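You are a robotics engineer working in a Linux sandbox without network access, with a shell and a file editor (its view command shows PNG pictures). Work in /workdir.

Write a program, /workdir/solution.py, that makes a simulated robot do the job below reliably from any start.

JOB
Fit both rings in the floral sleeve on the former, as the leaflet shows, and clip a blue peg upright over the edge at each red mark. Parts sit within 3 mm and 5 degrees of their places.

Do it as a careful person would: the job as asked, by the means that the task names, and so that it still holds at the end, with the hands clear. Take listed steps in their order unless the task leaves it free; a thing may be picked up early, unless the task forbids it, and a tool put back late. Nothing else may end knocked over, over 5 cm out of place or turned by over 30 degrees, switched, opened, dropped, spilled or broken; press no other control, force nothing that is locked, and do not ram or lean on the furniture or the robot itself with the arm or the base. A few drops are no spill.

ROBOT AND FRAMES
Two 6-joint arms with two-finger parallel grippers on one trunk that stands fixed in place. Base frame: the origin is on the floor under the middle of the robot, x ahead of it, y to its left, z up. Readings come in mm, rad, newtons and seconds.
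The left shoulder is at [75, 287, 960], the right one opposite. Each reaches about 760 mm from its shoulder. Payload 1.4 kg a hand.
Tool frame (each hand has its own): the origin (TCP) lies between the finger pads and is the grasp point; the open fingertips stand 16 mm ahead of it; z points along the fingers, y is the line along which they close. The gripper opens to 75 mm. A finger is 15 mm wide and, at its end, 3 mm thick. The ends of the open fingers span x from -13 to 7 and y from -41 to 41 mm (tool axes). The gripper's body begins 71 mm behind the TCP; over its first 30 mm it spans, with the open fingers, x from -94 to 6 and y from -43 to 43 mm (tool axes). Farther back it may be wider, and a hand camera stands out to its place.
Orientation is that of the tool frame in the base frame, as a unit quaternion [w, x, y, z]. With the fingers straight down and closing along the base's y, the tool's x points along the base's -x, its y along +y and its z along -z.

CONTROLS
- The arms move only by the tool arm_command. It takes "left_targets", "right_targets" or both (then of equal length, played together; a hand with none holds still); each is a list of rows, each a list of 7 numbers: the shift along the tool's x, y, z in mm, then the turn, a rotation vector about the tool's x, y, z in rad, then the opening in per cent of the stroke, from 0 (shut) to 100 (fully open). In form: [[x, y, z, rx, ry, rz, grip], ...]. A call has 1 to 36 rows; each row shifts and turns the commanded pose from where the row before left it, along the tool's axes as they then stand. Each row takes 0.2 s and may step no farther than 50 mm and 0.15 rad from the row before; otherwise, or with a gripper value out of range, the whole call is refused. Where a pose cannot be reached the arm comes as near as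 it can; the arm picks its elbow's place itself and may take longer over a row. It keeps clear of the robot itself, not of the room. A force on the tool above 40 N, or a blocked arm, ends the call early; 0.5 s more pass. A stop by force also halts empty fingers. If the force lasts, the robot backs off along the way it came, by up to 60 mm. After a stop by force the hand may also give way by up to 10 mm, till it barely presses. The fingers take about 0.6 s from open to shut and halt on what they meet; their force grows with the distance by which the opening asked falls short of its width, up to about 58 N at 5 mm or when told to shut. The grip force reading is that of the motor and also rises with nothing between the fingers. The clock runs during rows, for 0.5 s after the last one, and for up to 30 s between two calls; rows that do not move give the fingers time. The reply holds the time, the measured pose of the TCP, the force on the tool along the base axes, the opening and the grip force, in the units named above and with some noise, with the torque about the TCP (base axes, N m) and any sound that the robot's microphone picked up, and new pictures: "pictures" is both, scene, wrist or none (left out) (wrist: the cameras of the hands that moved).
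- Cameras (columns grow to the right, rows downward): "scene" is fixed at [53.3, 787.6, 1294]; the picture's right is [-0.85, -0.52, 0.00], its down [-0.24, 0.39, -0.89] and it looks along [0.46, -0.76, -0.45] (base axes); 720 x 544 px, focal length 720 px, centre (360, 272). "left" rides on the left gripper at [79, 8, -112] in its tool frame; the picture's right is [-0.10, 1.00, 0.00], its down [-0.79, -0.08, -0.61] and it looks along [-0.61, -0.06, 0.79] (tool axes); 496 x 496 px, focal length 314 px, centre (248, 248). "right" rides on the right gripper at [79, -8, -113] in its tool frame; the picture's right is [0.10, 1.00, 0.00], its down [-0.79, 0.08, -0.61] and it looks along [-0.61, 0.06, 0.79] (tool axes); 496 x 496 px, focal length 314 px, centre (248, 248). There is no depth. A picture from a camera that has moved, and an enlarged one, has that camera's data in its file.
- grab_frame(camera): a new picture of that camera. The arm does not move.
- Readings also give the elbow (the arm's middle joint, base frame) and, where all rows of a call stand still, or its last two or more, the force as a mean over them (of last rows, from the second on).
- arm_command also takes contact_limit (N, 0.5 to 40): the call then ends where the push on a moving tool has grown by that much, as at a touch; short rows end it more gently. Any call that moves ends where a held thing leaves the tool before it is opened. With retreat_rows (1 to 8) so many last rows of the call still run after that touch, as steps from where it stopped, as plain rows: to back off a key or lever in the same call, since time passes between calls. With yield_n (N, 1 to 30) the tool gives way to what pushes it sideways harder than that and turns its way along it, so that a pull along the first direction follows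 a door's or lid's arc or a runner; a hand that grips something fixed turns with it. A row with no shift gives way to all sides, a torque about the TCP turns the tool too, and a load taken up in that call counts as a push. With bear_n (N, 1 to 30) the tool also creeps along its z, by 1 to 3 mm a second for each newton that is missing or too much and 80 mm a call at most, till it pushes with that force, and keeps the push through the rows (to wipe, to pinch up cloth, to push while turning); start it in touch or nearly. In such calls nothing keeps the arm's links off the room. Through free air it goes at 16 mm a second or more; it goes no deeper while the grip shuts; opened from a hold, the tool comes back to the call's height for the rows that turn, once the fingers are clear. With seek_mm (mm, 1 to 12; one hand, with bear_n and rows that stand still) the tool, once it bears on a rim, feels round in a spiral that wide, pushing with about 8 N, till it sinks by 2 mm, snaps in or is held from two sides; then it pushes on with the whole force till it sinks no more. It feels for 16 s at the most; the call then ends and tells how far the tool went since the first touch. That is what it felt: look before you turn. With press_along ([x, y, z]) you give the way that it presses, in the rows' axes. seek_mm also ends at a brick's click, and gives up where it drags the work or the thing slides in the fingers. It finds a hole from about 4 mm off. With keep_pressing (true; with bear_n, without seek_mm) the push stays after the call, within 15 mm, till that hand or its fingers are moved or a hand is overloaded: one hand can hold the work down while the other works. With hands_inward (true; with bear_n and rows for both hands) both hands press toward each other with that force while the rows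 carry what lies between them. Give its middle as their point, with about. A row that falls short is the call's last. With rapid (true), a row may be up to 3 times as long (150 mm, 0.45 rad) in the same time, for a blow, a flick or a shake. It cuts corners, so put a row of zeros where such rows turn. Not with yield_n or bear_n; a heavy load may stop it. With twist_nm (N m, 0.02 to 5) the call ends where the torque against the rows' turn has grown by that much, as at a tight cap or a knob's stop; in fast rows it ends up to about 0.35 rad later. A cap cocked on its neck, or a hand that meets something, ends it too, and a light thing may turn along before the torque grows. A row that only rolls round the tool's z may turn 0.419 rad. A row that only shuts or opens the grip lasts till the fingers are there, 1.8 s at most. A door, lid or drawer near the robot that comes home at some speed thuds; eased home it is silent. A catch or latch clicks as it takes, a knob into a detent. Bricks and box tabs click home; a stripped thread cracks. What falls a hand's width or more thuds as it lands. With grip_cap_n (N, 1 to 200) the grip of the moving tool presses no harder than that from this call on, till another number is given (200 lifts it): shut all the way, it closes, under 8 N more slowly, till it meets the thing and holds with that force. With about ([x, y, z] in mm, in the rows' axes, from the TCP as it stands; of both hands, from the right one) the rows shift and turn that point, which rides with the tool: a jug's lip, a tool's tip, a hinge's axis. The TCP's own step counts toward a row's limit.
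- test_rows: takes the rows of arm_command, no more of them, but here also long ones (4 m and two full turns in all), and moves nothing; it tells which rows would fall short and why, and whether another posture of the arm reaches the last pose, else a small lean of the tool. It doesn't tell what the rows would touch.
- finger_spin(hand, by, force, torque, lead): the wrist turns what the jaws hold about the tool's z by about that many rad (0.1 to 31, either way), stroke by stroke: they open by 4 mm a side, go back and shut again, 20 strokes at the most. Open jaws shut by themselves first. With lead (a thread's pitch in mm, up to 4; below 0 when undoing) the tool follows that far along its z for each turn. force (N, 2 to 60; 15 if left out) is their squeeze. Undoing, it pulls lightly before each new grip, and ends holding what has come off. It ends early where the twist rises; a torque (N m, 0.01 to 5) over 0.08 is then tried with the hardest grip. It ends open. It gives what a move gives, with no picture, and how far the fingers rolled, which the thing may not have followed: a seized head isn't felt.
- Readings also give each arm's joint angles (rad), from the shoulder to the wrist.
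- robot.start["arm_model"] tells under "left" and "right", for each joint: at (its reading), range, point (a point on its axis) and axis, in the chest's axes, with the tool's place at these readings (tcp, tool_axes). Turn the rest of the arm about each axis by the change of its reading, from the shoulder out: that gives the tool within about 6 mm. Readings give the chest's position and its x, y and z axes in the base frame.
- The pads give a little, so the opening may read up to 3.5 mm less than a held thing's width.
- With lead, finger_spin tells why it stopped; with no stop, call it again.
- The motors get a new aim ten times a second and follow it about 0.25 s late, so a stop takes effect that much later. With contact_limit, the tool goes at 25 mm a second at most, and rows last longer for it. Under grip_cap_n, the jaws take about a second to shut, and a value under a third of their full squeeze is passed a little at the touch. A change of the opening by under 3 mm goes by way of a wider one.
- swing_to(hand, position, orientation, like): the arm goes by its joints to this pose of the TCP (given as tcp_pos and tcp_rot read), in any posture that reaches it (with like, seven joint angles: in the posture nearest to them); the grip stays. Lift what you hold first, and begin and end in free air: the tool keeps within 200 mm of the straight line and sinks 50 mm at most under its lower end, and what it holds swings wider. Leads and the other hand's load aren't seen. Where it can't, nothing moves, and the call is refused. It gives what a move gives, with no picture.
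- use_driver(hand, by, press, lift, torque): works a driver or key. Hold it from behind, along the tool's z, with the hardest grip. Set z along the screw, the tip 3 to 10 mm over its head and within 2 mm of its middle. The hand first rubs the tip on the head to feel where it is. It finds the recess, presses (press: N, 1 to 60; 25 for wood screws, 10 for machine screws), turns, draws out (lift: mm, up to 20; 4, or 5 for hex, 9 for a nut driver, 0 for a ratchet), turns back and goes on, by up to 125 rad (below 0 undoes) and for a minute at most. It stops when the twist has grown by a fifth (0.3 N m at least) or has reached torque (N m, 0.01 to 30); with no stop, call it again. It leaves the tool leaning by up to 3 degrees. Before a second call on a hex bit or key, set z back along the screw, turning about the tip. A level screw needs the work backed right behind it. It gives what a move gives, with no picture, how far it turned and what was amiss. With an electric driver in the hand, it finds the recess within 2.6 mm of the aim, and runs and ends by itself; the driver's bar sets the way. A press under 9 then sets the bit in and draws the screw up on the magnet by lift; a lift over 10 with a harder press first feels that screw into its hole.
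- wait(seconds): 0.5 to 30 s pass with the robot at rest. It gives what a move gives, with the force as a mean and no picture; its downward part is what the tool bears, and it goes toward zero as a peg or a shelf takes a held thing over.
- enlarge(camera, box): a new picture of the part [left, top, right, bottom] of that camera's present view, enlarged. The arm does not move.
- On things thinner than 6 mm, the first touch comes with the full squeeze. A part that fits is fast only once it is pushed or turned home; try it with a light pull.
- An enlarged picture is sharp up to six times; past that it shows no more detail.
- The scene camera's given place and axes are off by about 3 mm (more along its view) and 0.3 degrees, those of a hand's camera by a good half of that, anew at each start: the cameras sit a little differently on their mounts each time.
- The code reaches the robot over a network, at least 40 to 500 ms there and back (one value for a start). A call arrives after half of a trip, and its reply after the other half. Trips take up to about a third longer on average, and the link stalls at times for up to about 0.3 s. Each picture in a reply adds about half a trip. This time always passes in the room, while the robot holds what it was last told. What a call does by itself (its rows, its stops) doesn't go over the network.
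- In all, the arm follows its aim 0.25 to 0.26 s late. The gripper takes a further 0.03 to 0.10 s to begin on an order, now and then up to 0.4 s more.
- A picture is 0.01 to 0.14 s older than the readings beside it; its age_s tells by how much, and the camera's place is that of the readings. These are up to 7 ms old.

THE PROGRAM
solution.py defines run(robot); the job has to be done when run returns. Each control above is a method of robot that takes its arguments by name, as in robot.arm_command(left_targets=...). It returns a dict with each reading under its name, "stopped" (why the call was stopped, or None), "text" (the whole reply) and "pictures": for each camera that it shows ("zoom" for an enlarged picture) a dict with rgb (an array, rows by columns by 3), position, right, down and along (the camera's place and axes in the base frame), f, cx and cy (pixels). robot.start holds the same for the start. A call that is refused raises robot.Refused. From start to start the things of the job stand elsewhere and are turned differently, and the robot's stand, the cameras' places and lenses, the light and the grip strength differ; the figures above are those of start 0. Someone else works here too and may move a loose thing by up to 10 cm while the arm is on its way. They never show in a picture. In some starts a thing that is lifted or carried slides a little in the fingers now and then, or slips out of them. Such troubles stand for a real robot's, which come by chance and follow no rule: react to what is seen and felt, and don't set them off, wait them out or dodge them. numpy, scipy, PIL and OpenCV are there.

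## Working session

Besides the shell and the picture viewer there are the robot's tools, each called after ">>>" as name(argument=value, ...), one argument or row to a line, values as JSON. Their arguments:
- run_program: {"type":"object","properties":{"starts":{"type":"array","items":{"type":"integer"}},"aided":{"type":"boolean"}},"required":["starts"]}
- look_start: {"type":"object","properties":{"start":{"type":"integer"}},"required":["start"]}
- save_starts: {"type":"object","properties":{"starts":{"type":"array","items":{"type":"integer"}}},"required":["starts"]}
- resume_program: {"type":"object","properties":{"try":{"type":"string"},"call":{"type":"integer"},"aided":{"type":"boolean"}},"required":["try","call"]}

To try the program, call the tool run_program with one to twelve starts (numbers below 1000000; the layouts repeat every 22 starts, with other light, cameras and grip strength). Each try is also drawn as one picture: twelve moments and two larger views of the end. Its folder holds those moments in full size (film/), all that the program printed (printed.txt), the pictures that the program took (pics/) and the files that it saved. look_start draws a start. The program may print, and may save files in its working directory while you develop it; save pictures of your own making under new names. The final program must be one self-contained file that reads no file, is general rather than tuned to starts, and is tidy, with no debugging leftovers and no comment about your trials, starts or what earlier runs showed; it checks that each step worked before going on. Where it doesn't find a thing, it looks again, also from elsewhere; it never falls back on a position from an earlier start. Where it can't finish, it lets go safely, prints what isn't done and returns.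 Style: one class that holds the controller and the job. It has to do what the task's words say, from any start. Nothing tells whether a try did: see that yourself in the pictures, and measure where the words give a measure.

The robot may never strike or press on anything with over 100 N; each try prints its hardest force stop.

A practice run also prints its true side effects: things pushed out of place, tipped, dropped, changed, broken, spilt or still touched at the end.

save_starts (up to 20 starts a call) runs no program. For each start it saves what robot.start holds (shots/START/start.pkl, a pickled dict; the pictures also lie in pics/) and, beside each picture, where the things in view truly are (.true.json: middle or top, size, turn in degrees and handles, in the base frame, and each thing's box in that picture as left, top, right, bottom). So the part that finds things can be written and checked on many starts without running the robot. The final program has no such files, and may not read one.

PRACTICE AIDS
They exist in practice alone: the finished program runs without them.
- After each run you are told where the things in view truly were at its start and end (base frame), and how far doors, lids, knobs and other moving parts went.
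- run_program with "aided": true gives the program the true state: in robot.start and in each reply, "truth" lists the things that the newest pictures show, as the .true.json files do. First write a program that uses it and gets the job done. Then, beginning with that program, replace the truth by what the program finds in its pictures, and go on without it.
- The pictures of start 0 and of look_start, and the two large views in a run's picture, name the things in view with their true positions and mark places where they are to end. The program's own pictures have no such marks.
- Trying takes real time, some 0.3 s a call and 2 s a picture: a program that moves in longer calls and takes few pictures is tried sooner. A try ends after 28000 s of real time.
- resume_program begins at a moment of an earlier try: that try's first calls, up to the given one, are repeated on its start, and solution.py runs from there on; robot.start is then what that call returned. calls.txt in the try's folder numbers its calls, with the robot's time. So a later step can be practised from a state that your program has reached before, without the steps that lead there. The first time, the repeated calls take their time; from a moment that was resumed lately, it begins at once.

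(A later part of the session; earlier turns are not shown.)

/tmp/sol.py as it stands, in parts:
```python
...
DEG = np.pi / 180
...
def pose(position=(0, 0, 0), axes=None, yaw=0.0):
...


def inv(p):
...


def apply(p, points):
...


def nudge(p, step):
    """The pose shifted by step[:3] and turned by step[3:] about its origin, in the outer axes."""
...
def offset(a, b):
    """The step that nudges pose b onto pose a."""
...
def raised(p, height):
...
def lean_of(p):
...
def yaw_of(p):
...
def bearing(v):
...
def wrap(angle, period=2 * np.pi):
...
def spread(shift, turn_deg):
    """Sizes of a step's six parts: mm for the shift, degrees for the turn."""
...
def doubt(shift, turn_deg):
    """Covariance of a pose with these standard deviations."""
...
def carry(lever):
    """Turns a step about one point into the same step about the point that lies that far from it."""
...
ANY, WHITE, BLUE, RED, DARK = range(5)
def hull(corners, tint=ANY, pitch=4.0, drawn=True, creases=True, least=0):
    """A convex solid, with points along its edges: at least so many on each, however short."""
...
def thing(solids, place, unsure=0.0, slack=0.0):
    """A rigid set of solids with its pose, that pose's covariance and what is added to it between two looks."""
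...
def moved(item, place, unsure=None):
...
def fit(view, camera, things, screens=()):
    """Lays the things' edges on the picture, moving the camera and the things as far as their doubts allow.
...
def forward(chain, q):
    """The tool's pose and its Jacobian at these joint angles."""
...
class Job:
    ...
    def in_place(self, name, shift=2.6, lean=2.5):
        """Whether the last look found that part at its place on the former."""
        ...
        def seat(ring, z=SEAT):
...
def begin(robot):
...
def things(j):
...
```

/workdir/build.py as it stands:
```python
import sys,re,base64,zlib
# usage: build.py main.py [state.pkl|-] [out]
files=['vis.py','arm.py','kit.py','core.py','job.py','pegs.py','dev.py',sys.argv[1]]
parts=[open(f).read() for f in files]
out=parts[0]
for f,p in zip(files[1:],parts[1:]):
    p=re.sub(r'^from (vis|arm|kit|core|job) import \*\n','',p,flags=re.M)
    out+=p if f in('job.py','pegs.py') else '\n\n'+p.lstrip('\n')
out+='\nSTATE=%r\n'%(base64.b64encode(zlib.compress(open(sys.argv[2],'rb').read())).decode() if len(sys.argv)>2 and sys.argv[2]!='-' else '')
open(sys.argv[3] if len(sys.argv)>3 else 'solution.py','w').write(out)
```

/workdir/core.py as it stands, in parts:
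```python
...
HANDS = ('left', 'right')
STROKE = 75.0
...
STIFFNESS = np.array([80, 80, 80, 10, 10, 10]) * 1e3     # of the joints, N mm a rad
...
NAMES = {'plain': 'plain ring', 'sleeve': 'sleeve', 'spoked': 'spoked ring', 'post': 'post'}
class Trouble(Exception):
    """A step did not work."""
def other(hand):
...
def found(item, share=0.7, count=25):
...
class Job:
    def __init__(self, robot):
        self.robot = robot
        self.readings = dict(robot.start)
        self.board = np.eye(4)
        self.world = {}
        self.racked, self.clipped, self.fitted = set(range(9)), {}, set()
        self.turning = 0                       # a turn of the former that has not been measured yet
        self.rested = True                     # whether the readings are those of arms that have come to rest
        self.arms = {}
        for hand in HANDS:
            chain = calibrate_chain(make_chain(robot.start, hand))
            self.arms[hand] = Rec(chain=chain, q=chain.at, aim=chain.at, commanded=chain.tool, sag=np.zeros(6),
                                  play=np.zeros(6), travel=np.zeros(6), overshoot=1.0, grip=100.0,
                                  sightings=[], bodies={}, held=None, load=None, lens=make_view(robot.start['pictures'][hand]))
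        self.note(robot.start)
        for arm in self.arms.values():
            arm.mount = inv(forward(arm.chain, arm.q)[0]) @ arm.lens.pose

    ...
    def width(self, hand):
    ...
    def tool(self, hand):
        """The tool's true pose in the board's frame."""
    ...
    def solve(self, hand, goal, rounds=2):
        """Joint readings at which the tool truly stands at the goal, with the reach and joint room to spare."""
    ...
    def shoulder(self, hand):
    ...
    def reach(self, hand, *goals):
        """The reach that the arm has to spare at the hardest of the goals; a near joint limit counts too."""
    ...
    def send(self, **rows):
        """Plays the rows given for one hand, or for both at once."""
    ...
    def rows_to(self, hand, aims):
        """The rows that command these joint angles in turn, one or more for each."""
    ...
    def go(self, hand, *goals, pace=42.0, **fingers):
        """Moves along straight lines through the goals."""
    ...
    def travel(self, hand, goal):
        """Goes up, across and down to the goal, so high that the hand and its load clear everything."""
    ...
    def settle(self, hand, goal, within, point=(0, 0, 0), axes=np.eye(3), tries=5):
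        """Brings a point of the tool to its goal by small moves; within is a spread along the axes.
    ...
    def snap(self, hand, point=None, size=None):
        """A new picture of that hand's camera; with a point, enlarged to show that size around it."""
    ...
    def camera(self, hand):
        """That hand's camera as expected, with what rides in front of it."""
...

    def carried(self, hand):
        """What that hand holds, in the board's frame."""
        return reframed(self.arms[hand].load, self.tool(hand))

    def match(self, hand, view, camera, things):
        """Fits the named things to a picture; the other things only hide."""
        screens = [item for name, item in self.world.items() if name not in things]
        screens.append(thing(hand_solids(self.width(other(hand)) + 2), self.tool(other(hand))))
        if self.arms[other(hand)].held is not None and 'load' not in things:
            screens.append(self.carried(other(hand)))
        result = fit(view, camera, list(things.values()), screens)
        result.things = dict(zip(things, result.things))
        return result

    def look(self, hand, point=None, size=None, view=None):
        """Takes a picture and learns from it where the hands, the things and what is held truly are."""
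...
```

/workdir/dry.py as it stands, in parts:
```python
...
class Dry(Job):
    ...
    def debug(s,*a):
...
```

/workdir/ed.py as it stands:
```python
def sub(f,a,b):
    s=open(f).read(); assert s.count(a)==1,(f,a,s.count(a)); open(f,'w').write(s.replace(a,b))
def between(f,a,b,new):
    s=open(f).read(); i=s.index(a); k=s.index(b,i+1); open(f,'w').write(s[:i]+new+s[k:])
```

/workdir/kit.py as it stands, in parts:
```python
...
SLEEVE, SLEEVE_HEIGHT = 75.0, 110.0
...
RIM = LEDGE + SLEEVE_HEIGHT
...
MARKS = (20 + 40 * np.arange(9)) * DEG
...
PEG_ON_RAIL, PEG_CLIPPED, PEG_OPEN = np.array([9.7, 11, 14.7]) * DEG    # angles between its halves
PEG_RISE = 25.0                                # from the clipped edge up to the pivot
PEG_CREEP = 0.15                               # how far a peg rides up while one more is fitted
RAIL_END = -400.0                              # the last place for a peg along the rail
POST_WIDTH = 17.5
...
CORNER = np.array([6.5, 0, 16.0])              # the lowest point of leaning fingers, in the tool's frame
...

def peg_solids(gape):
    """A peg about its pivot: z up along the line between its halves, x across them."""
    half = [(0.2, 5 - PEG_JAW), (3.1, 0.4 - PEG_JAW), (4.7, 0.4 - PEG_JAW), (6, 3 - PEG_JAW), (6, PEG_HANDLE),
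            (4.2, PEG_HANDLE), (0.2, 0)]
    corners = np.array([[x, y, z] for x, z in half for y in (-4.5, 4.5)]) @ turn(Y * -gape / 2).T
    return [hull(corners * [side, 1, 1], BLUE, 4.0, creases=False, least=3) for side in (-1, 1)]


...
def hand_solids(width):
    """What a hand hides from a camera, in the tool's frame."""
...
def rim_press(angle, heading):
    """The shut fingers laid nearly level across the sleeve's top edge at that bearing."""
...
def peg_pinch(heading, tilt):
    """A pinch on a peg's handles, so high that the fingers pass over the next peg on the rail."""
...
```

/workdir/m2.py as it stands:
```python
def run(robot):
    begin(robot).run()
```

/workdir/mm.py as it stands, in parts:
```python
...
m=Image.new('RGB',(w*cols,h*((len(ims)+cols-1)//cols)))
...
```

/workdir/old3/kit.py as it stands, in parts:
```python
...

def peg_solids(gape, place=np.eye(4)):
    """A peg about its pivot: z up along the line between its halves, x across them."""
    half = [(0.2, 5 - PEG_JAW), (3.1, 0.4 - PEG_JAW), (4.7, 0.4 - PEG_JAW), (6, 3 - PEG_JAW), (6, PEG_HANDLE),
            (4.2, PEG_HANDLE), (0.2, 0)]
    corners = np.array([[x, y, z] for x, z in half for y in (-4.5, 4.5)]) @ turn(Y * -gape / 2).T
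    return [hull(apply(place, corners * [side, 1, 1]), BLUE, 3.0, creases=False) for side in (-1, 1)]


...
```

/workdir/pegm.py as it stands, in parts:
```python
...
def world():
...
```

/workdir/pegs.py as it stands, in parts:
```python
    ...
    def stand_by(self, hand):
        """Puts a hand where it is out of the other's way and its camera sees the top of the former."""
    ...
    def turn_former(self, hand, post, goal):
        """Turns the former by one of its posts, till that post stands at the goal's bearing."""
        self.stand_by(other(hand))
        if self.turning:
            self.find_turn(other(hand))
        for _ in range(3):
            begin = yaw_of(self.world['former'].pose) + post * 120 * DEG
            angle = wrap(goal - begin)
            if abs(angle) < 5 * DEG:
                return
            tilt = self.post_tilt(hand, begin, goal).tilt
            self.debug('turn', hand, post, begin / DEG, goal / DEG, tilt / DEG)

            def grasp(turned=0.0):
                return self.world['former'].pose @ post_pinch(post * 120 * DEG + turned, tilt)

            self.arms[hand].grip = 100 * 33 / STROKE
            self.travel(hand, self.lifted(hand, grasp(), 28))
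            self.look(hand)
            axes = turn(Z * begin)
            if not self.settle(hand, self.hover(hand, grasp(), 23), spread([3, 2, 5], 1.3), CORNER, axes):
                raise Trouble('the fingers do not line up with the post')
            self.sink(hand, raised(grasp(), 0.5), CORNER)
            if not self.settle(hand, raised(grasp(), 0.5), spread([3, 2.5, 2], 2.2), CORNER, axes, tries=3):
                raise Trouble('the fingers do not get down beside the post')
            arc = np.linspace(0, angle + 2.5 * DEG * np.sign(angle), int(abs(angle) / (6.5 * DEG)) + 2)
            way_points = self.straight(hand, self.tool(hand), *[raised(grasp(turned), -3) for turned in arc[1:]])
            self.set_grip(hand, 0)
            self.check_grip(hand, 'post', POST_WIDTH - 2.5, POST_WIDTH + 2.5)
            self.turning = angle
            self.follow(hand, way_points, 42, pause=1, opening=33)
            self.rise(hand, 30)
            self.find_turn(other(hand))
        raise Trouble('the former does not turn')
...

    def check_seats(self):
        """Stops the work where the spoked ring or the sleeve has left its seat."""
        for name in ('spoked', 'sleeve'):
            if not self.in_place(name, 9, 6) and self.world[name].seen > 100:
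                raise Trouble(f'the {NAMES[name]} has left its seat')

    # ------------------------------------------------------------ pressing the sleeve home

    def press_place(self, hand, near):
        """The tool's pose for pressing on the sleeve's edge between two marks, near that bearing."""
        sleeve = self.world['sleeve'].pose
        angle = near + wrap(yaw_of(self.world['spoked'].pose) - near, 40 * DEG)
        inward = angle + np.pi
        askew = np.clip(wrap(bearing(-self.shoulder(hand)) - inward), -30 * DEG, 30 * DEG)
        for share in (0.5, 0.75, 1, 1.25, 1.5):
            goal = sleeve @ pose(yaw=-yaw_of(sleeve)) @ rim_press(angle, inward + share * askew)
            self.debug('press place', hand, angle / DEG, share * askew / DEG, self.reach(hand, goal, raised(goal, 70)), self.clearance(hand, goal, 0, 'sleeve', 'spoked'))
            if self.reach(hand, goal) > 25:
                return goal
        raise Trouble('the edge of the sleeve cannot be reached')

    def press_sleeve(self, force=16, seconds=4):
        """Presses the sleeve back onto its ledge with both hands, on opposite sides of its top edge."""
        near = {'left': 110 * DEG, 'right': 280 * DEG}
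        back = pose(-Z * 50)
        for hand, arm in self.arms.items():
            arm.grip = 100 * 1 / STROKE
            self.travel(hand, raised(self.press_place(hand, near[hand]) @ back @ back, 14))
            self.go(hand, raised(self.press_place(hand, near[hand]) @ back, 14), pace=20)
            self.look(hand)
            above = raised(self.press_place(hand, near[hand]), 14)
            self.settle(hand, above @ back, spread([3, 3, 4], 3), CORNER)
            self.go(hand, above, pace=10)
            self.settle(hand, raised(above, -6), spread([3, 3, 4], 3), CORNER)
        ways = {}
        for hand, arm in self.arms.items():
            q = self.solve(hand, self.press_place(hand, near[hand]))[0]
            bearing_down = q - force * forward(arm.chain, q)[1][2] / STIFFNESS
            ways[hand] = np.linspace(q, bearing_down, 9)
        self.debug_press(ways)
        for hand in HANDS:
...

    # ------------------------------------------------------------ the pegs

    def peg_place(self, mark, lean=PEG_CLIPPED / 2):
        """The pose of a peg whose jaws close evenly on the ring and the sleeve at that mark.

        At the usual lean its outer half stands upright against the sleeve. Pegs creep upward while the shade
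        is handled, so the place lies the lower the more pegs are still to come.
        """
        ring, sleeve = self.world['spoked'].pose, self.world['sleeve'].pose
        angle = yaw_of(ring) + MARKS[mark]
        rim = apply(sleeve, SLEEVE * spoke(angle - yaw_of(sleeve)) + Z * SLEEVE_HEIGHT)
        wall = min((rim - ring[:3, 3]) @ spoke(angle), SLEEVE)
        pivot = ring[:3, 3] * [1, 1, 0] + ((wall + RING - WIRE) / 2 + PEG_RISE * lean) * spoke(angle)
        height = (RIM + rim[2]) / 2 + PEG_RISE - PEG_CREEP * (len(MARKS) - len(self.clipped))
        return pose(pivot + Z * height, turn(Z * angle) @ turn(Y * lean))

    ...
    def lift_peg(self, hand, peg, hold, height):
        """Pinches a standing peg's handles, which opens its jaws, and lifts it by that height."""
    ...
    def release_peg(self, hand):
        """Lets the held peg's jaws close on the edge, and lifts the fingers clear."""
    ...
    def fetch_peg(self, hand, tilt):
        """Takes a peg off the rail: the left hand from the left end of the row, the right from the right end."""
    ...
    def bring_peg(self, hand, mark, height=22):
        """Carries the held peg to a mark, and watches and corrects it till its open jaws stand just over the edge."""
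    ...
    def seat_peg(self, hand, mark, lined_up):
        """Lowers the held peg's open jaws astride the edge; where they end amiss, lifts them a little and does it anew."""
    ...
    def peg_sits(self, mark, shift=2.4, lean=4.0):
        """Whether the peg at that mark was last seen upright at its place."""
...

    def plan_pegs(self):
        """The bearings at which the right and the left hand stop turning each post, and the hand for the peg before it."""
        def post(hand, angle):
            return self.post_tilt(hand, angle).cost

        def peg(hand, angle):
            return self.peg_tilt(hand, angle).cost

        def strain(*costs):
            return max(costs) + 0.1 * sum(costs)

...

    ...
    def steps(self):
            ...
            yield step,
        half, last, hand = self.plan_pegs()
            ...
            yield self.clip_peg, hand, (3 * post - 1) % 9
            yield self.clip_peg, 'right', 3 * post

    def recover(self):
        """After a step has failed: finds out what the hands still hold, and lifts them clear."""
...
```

```bash
cd /workdir && tail -12 runs/044_start0/log.txt | cut -c1-330; ls runs/044_start0/L*.jpg | tail -4; cat mm.py
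```

```text
[440 t688] PRESS 8 right F [-0.7, -0.2, 1.8] moved [ 0. -4. 12.  5. -1.  3.] tip [-2.2 -0.2 -2.5]
[440 t688] press place left 119.54 15.0 101.36 9.25
[441 t688] TRUE sleeve [635.0, 41.0, 830.0] ring [634.  40. 888.] 0:+0.5 1:+1.5 2:-0.5 3:-1.5 4:+0.5 5:+0.5 6:-2.5 7:-0.5 8:-1.5
[441 t691] LEVERS 3:12.4 5:10.4 6:11.4 7:11.1 8:11.9 | press_sleeve go follow play
[441 t691] press place right 279.54 -15.0 38.49 8.77
[442 t691] TRUE sleeve [635.0, 41.0, 830.0] ring [634.  40. 888.] 0:+0.5 1:+1.5 2:-0.5 3:-2.5 4:-0.5 5:+0.5 6:-1.5 7:-0.5 8:-0.5
[442 t694] LEVERS 2:11.8 3:12.2 4:10.8 6:11.3 7:11.0 | press_sleeve go follow play
[443 t698] LEVERS 4:10.8 5:10.3 6:11.3 7:11.0 8:11.8 | stand_by travel follow play
[444 t701] LEVERS 2:11.8 3:12.2 4:10.8 5:10.3 6:11.3 | stand_by travel follow play
[446 t702]   L142l sc0.73 [-0.7 -0.2  0.6][ 0.   0.1 -0. ] board:144/0.98 former:329/0.91 sleeve:242/0.88 spoked:240/0.93 8:45/0.96 0:45/0.91 7:50/0.88 6:73/0.92 1:23/0.91 5:38/0.95 4:83/0.93 2:51/0.98 3:67/0.93
[447 t702]   L143r sc0.62 [0.8 0.1 0.1][-0.1  0.1  0.1] board:169/0.93 former:327/0.82 sleeve:227/0.56 spoked:248/0.81 8:59/0.78 0:55/0.96 7:58/0.91 6:41/0.88 1:44/0.80 5:57/0.81 4:45/0.76 2:53/0.81 3:34/0.85
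[447 t702] placed sleeve [-0.54  2.42  2.95] 0.95 227 0.56
runs/044_start0/L140_r.jpg
runs/044_start0/L141_r.jpg
runs/044_start0/L142_l.jpg
runs/044_start0/L143_r.jpg
import sys,glob
from PIL import Image,ImageDraw
# usage: mm.py run cols scale numbers...   -> /tmp/m.png
run,cols,sc=sys.argv[1],int(sys.argv[2]),float(sys.argv[3])
fs=[glob.glob(f'/workdir/runs/{run}/L{int(n):03d}_*.jpg')[0] for n in sys.argv[4:]]
ims=[Image.open(f).convert('RGB') for f in fs]
ims=[i.resize((int(i.width*sc),int(i.height*sc)),Image.LANCZOS) for i in ims]
w=max(i.width for i in ims);h=max(i.height for i in ims)
m=Image.new('RGB',(w*cols,h*((len(ims)+cols-1)//cols)))
for k,i in enumerate(ims):
    ImageDraw.Draw(i).text((3,3),fs[k][-10:-4],fill=(255,255,0)); m.paste(i,((k%cols)*w,(k//cols)*h))
m.save('/tmp/m.png')
```

```bash
cd /workdir && python3 mm.py 044_start0 2 1.1 142 143 140 141 && python3 -c "
from PIL import Image; print(Image.open('/tmp/m.png').size)"
```

```text
(1090, 1090)
```

View /tmp/m.png

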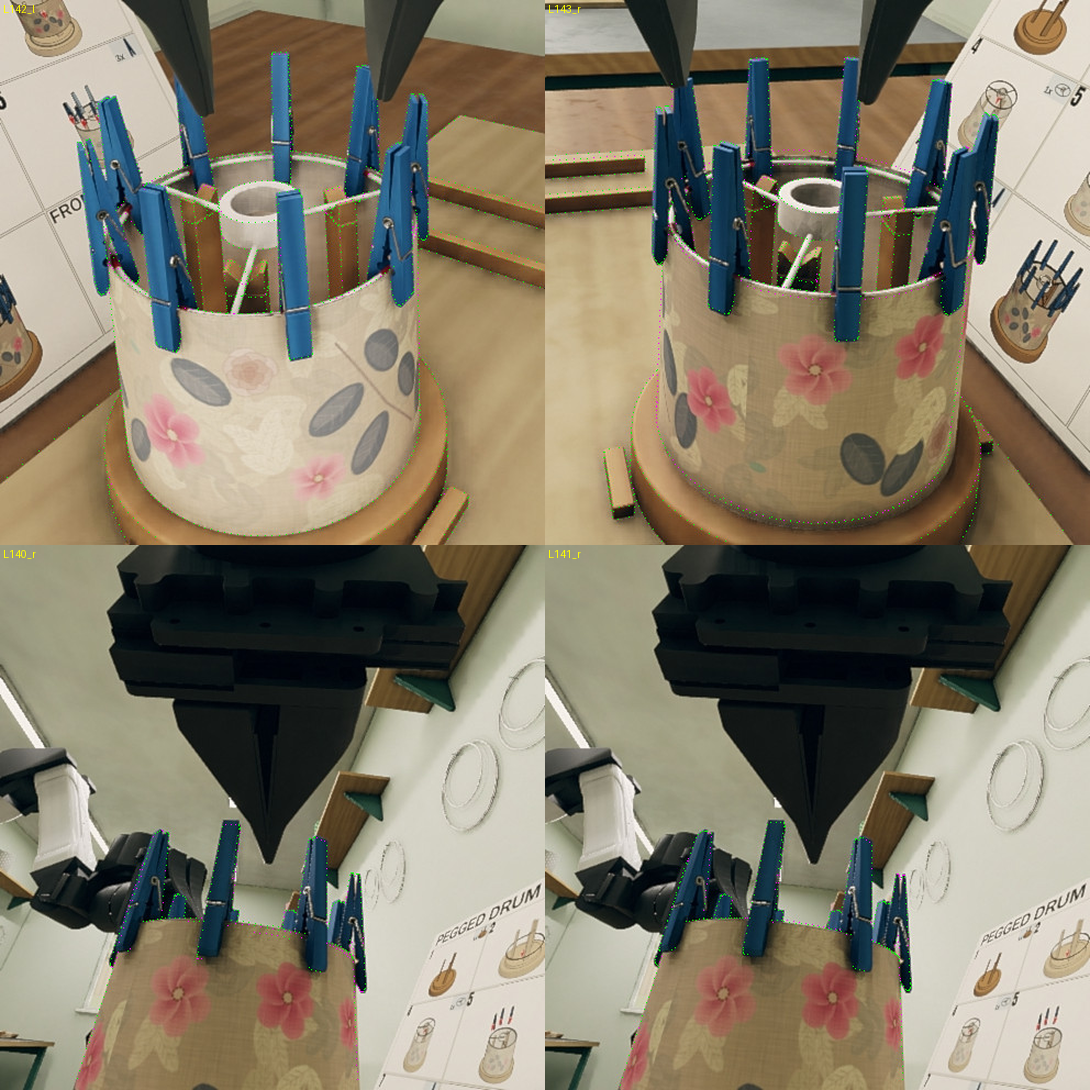

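```bash
cd /workdir && mkdir -p old9 && cp *.py old9/ && cat > /tmp/e.py <<'EOF'
import sys; sys.path.insert(0,'/workdir')
from ed import *
sub('kit.py','''def peg_solids(gape):''','''def peg_solids(gape, place=np.eye(4)):''')
sub('kit.py','''hull(corners * [side, 1, 1], BLUE''','''hull(apply(place, corners * [side, 1, 1]), BLUE''')
sub('kit.py','''PEG_CREEP = 0.15                               # how far a peg rides up while one more is fitted
''','''PEG_CREEP = 0.25                               # how far a peg rides up while one more is fitted
''')
sub('core.py','''        self.rested = True                     #''','''        self.press_force = 17.0                # with which each hand presses the sleeve down, N
        self.rested = True                     #''')
between('pegs.py','''    def check_seats(self):''','''    # ------------------------------------------------------------ the pegs''','''    def check_seats(self):
        """Stops the work where the spoked ring or the sleeve has left its seat."""
        for name in ('spoked', 'sleeve'):
            if not self.in_place(name, 9, 6) and self.world[name].seen > 100:
                raise Trouble(f'the {NAMES[name]} has left its seat')

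    # ------------------------------------------------------------ pressing the sleeve home

    def sleeve_rise(self):
        return apply(self.world['sleeve'].pose, Z * SLEEVE_HEIGHT)[2] - RIM

    def find_rise(self, hand):
        """Measures how the sleeve and its pegs have moved: they can ride up on the spoked ring, and tip with it."""
        sleeve, view = self.world['sleeve'], self.snap(hand, Z * 105, 270)
        pegs = [peg_solids(PEG_CLIPPED, inv(sleeve.pose) @ self.world[peg].pose) for peg in self.clipped.values()]
        lever = carry(-SLEEVE_HEIGHT * Z)
        shade = thing(sum(pegs, sleeve.solids), sleeve.pose, lever @ doubt([0.7, 0.7, 5], [2.5, 2.5, 0]) @ lever.T)
        result = fit(view, self.camera(hand), [self.world['board'], self.world['former'], shade], [self.screen(other(hand))])
        self.debug_look(hand, view, result)
        step = offset(result.things[2].pose, sleeve.pose)
        self.debug('shade moved', step[:3], step[3:] / DEG, result.things[2].share)
        if found(result.things[2], 0.5) and (abs(step[2]) > 1.5 or np.linalg.norm(step[3:]) > 1.5 * DEG):
            motion, ring = result.things[2].pose @ inv(sleeve.pose), self.world['spoked']
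            for name in ('sleeve', *self.clipped.values()):
                item = self.world[name]
                self.world[name] = moved(item, motion @ item.pose, item.doubt + doubt([0.5, 0.5, 1], [0.7, 0.7, 0]))
            self.world['spoked'] = moved(ring, nudge(ring.pose, step * [0, 0, 0, 1, 1, 0]), doubt([0.7, 0.7, 1.5], [2, 2, 0.5]))
        self.look(hand, view=view)

    def press_place(self, hand):
        """The tool's pose for pressing on the sleeve's edge between two marks, on that hand's side."""
        sleeve, near = self.world['sleeve'].pose, (110 if hand == 'left' else 280) * DEG
        angle = near + wrap(yaw_of(self.world['spoked'].pose) - near, 40 * DEG)
        inward = angle + np.pi
        askew = np.clip(wrap(bearing(-self.shoulder(hand)) - inward), -30 * DEG, 30 * DEG)
        for share in (0.5, 0.75, 1, 1.25, 1.5):
            goal = sleeve @ pose(yaw=-yaw_of(sleeve)) @ rim_press(angle, inward + share * askew)
            if self.reach(hand, goal) > 25:
                return goal
        raise Trouble('the edge of the sleeve cannot be reached')

    def reach_over_edge(self, hand):
        """Brings the shut fingers level between two pegs, just over the sleeve's edge."""
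        back = pose(-Z * 50)
        self.arms[hand].grip = 100 * 1 / STROKE
        self.travel(hand, raised(self.press_place(hand), 14) @ back @ back)
        self.go(hand, raised(self.press_place(hand), 14) @ back, pace=20)
        self.look(hand)
        above = raised(self.press_place(hand), 14)
        self.settle(hand, above @ back, spread([3, 3, 4], 3), CORNER)
        self.go(hand, above, pace=10)
        self.settle(hand, raised(above, -6), spread([3, 3, 4], 3), CORNER)

    def bear_down(self, *forces):
        """Both hands press on the edge with these forces, a row for each."""
        rows = {}
        for hand, arm in self.arms.items():
            q = self.solve(hand, self.press_place(hand))[0]
            rows[hand] = self.rows_to(hand, q - np.outer(forces, forward(arm.chain, q)[1][2] / STIFFNESS))
        self.send(**rows)
        for hand in HANDS:
            error = apply(inv(self.press_place(hand)) @ self.tool(hand), CORNER) - CORNER
            self.debug('bearing', hand, max(forces), error, self.readings[hand + '_contact_force'])
            if abs(error[0]) > 9 + self.sleeve_rise() or abs(error[2]) > 8:
                raise Trouble('the fingers do not rest on the edge of the sleeve')

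    def press_sleeve(self, times):
        """Presses the sleeve down with both hands, on opposite sides of its top edge, for so many times five seconds."""
        ramp, placed = np.linspace(3, self.press_force, 6), []
        try:
            for hand in HANDS:
                self.reach_over_edge(hand)
                placed.append(hand)
            self.bear_down(-0.5, 0, 1, 2, 3, 3)
            for _ in range(times):
                self.bear_down(*ramp, *[self.press_force] * 24, *ramp[::-1])
        except Trouble as trouble:
            print(f'press_sleeve: {trouble}')
            self.press_force *= 0.85
        for hand in placed:
            above = raised(self.press_place(hand), 14)
            self.go(hand, above, above @ pose(-Z * 100), pace=14)
        for hand in HANDS:
            self.arms[hand].grip = 100 * 28 / STROKE
            self.stand_by(hand)

    def press_home(self, allowed):
        """Where the sleeve has ridden up by more than is allowed, presses it back onto its ledge."""
        for tries in range(5):
            self.debug('RISE', self.sleeve_rise(), lean_of(self.world['sleeve'].pose) / DEG)
            if self.sleeve_rise() < allowed + 0.3 * tries:
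                return
            self.press_sleeve(int(np.clip(1.5 * self.sleeve_rise(), 3, 8)))
            for name in ('sleeve', *self.clipped.values()):
                self.world[name].doubt = self.world[name].doubt + doubt([0, 0, 1.5], 0)
            for hand in HANDS:
                self.find_rise(hand)

''')
sub('core.py','''        screens.append(thing(hand_solids(self.width(other(hand)) + 2), self.tool(other(hand))))
''','''        screens.append(self.screen(other(hand)))
''')
sub('core.py','''    def carried(self, hand):''','''    def screen(self, hand):
        """What that hand hides from the other's camera."""
        return thing(hand_solids(self.width(hand) + 2), self.tool(hand))

    def carried(self, hand):''')
sub('pegs.py','''        height = (RIM + rim[2]) / 2 + PEG_RISE - PEG_CREEP * (len(MARKS) - len(self.clipped))
''','''        height = RIM + PEG_RISE + 0.4 * self.sleeve_rise() - PEG_CREEP * (len(MARKS) + 1 - len(self.clipped))
''')
between('pegs.py','''        self.stand_by(other(hand))
        for _ in range(3):
            new = mark''','''    def plan_pegs''','''        self.stand_by(other(hand))
        for _ in range(3):
            new = mark not in self.clipped
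            if new:
                if arm.held is None:
                    self.fetch_peg(hand, tilt)
                self.bring_peg(hand, mark)
            else:
                self.lift_peg(hand, self.clipped[mark], peg_pinch(-np.pi / 2, tilt), 8)
                del self.clipped[mark]
            self.seat_peg(hand, mark, lined_up=new)
            peg = self.clipped[mark] = arm.held
            self.release_peg(hand)
            self.find_rise(other(hand))
            seen = found(self.world[peg], 0.55)
            self.look(hand)
            if not seen and not found(self.world[peg], 0.55):
                raise Trouble('a peg did not stay on the edge')
            self.press_home(3.0)
            self.check_seats()
            if self.peg_sits(mark):
                return

''')
sub('pegs.py','''            yield self.clip_peg, 'right', 3 * post
''','''            yield self.clip_peg, 'right', 3 * post
        yield self.press_home, 0.9
''')
EOF
python3 /tmp/e.py && cat > mj.py <<'EOF'
def run(robot):
    j=begin(robot)
    sits=Job.peg_sits; home=Job.press_sleeve; n=[0,0]
    def press_sleeve(self,t): n[1]+=1; self.debug('##### press',t); home(self,t)
    Job.press_sleeve=press_sleeve
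    steps=Job.steps
    def more(self):
        for s in steps(self):
            yield s
            while len(self.clipped)==6 and s[0].__name__=='clip_peg' and not n[1] and n[0]<4:
                n[0]+=1; yield s
    Job.steps=more
    j.run()
EOF
cat dry.py | head -70; cat dry2.py
```

```text
from replay import *
S=load_solution(); from sol import *
import pickle
S.FRICTION*=0
LAY=[(634,40),(684,40),(634,-10),(634,-60),(684,-60),(534,-110),(584,-110),(684,-110)]
class Dry(Job):
    checks=True
    def __init__(s,lay,err=(0,0,0)):
        st=pickle.load(open('/workdir/shots/4/start.pkl','rb'))
        Job.__init__(s,Rec(start=st,count=0,Refused=KeyboardInterrupt)); s.board=pose([lay[0]+err[0],lay[1]+err[1],752+err[2]]); s.t=0; s.looks=0; s.next_width=6
    def survey(s):
        s.furnish(); s.world['sleeve']=thing(sleeve_solids(),pose(SLEEVE_REST))
        for h,y,hd in (('left',330,0),('right',-300,10)):
            s.swing(h,inverse(s.arms[h].chain,pose([330, y, BOARD_HEIGHT + 280], tool_axes(hd * DEG, 15 * DEG)))[0])
            s.learn(h,s.tool(h),np.zeros(3),doubt(1,1))
        s.go('left', s.vantage('left', np.array([-40, 0, 40.0]), 0, 480))
    def debug(s,*a):
        if a[0] not in ('peg error','lower','placed','peg placed','seated','grip'): print(f'[{s.t:.0f}]',*[round(float(x),1) if isinstance(x,(float,np.floating)) else x for x in a])
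    def debug_settled(s,*a): pass
    def debug_sunk(s,*a): pass
    def send(s,**rows): [s.play(hand,[s.arms[hand].q]) for hand in rows]
    def play(s,hand,aims,shut=False,pause=0,opening=None):
        w=s.grabbed(hand) if shut else None
        if shut: s.arms[hand].grip=0
        if opening: s.arms[hand].grip=opening/.75
        a=s.arms[hand]; n=0
        for q in aims:
            e=offset(forward(a.chain,q)[0],forward(a.chain,a.q)[0]); n+=max(1,np.ceil(np.linalg.norm(e[3:])/0.148)); a.play=np.clip(a.play+(q-a.q)/PLAY,-1,1); a.q=a.aim=q
        s.t+=0.2*n+0.9; s.robot.count+=1
        s.readings[hand+'_grip_width']=a.grip*.75 or w or s.grabbed(hand)
    def grabbed(s,hand):
        a=s.arms[hand]
        if a.held is not None: return s.width(hand)
        c=apply(s.tool(hand),CORNER)
        if np.hypot(*c[:2])<50: return 17.4
        d={n:gap(thing([block(c,(1,1,1))],np.eye(4)),i) for n,i in s.world.items() if isinstance(n,int)}
        if d and min(d.values())<6: return 6.0
        return 38.6 if hand=='right' else (1.8 if c[2]<50 else 0.6)
    def swing(s,hand,q): s.arms[hand].q=s.arms[hand].aim=q
    def look(s,hand,*a,**k):
        s.looks+=1; s.t+=1.2
        for i in list(s.world.values())+[x.load for x in s.arms.values() if x.load]: i.seen,i.share=300,1.0
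        return Rec(good=True)
    def confirm(s,hand,name,*a):
        p=s.world[name].pose; s.world[name].pose=pose(Z*HOME[name],yaw=yaw_of(p)); Job.confirm(s,hand,name,*a)
    def find_turn(s,hand):
        for n in('former','sleeve','spoked',*s.clipped.values()): s.world[n]=moved(s.world[n],pose(yaw=s.turning)@s.world[n].pose)
        s.turning=0
if __name__=='__main__':
  for lay in [LAY[int(k)] for k in sys.argv[1]]:
    print('=========',lay); j=Dry(lay); t0=time.process_time()
    j.run()
    print('time',j.t,'looks',j.looks,'calls',j.robot.count,'cpu',time.process_time()-t0)
from dry import *
for k in sys.argv[1]:
    lay=LAY[int(k)]; print('=====',lay); j=Dry(lay); j.survey(); j.world.pop('plain')
    j.world['sleeve'].pose=pose(Z*(LEDGE+3)); j.world['spoked'].pose=pose(Z*SEAT)
    for m in range(9):
        j.world[m]=thing(peg_solids(PEG_CLIPPED),j.peg_place(m)); j.clipped[m]=m
    for h in HANDS: j.stand_by(h)
    j.press_sleeve()
```

```bash
cd /workdir && python3 - <<'EOF'
from ed import *
sub('dry.py','''    def find_turn(s,hand):''','''    def find_rise(s,hand): s.look(hand)
    def bear_down(s,*f):
        for h in HANDS: s.go(h,s.press_place(h))
    def find_turn(s,hand):''')
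sub('dry2.py','j.press_sleeve()','j.press_sleeve(1)')
EOF
python3 build.py m2.py && python3 dry2.py 17 2>&1 | tail -20 | cut -c1-200; python3 build.py mj.py
```

```text
===== (684, 40)
[14] NEAR left [14, 9] press_sleeve reach_over_edge go
[23] NEAR right [12, 6] press_sleeve reach_over_edge go
[31] NEAR left [9, 19, 30, 30] <module> press_sleeve go
[34] NEAR right [6, 10, 30, 30] <module> press_sleeve go
===== (684, -110)
[14] NEAR left [14, 8] press_sleeve reach_over_edge go
[24] NEAR right [13, 7] press_sleeve reach_over_edge go
[31] NEAR left [9, 19, 30, 30] <module> press_sleeve go
[34] NEAR right [7, 12, 30, 30] <module> press_sleeve go
```

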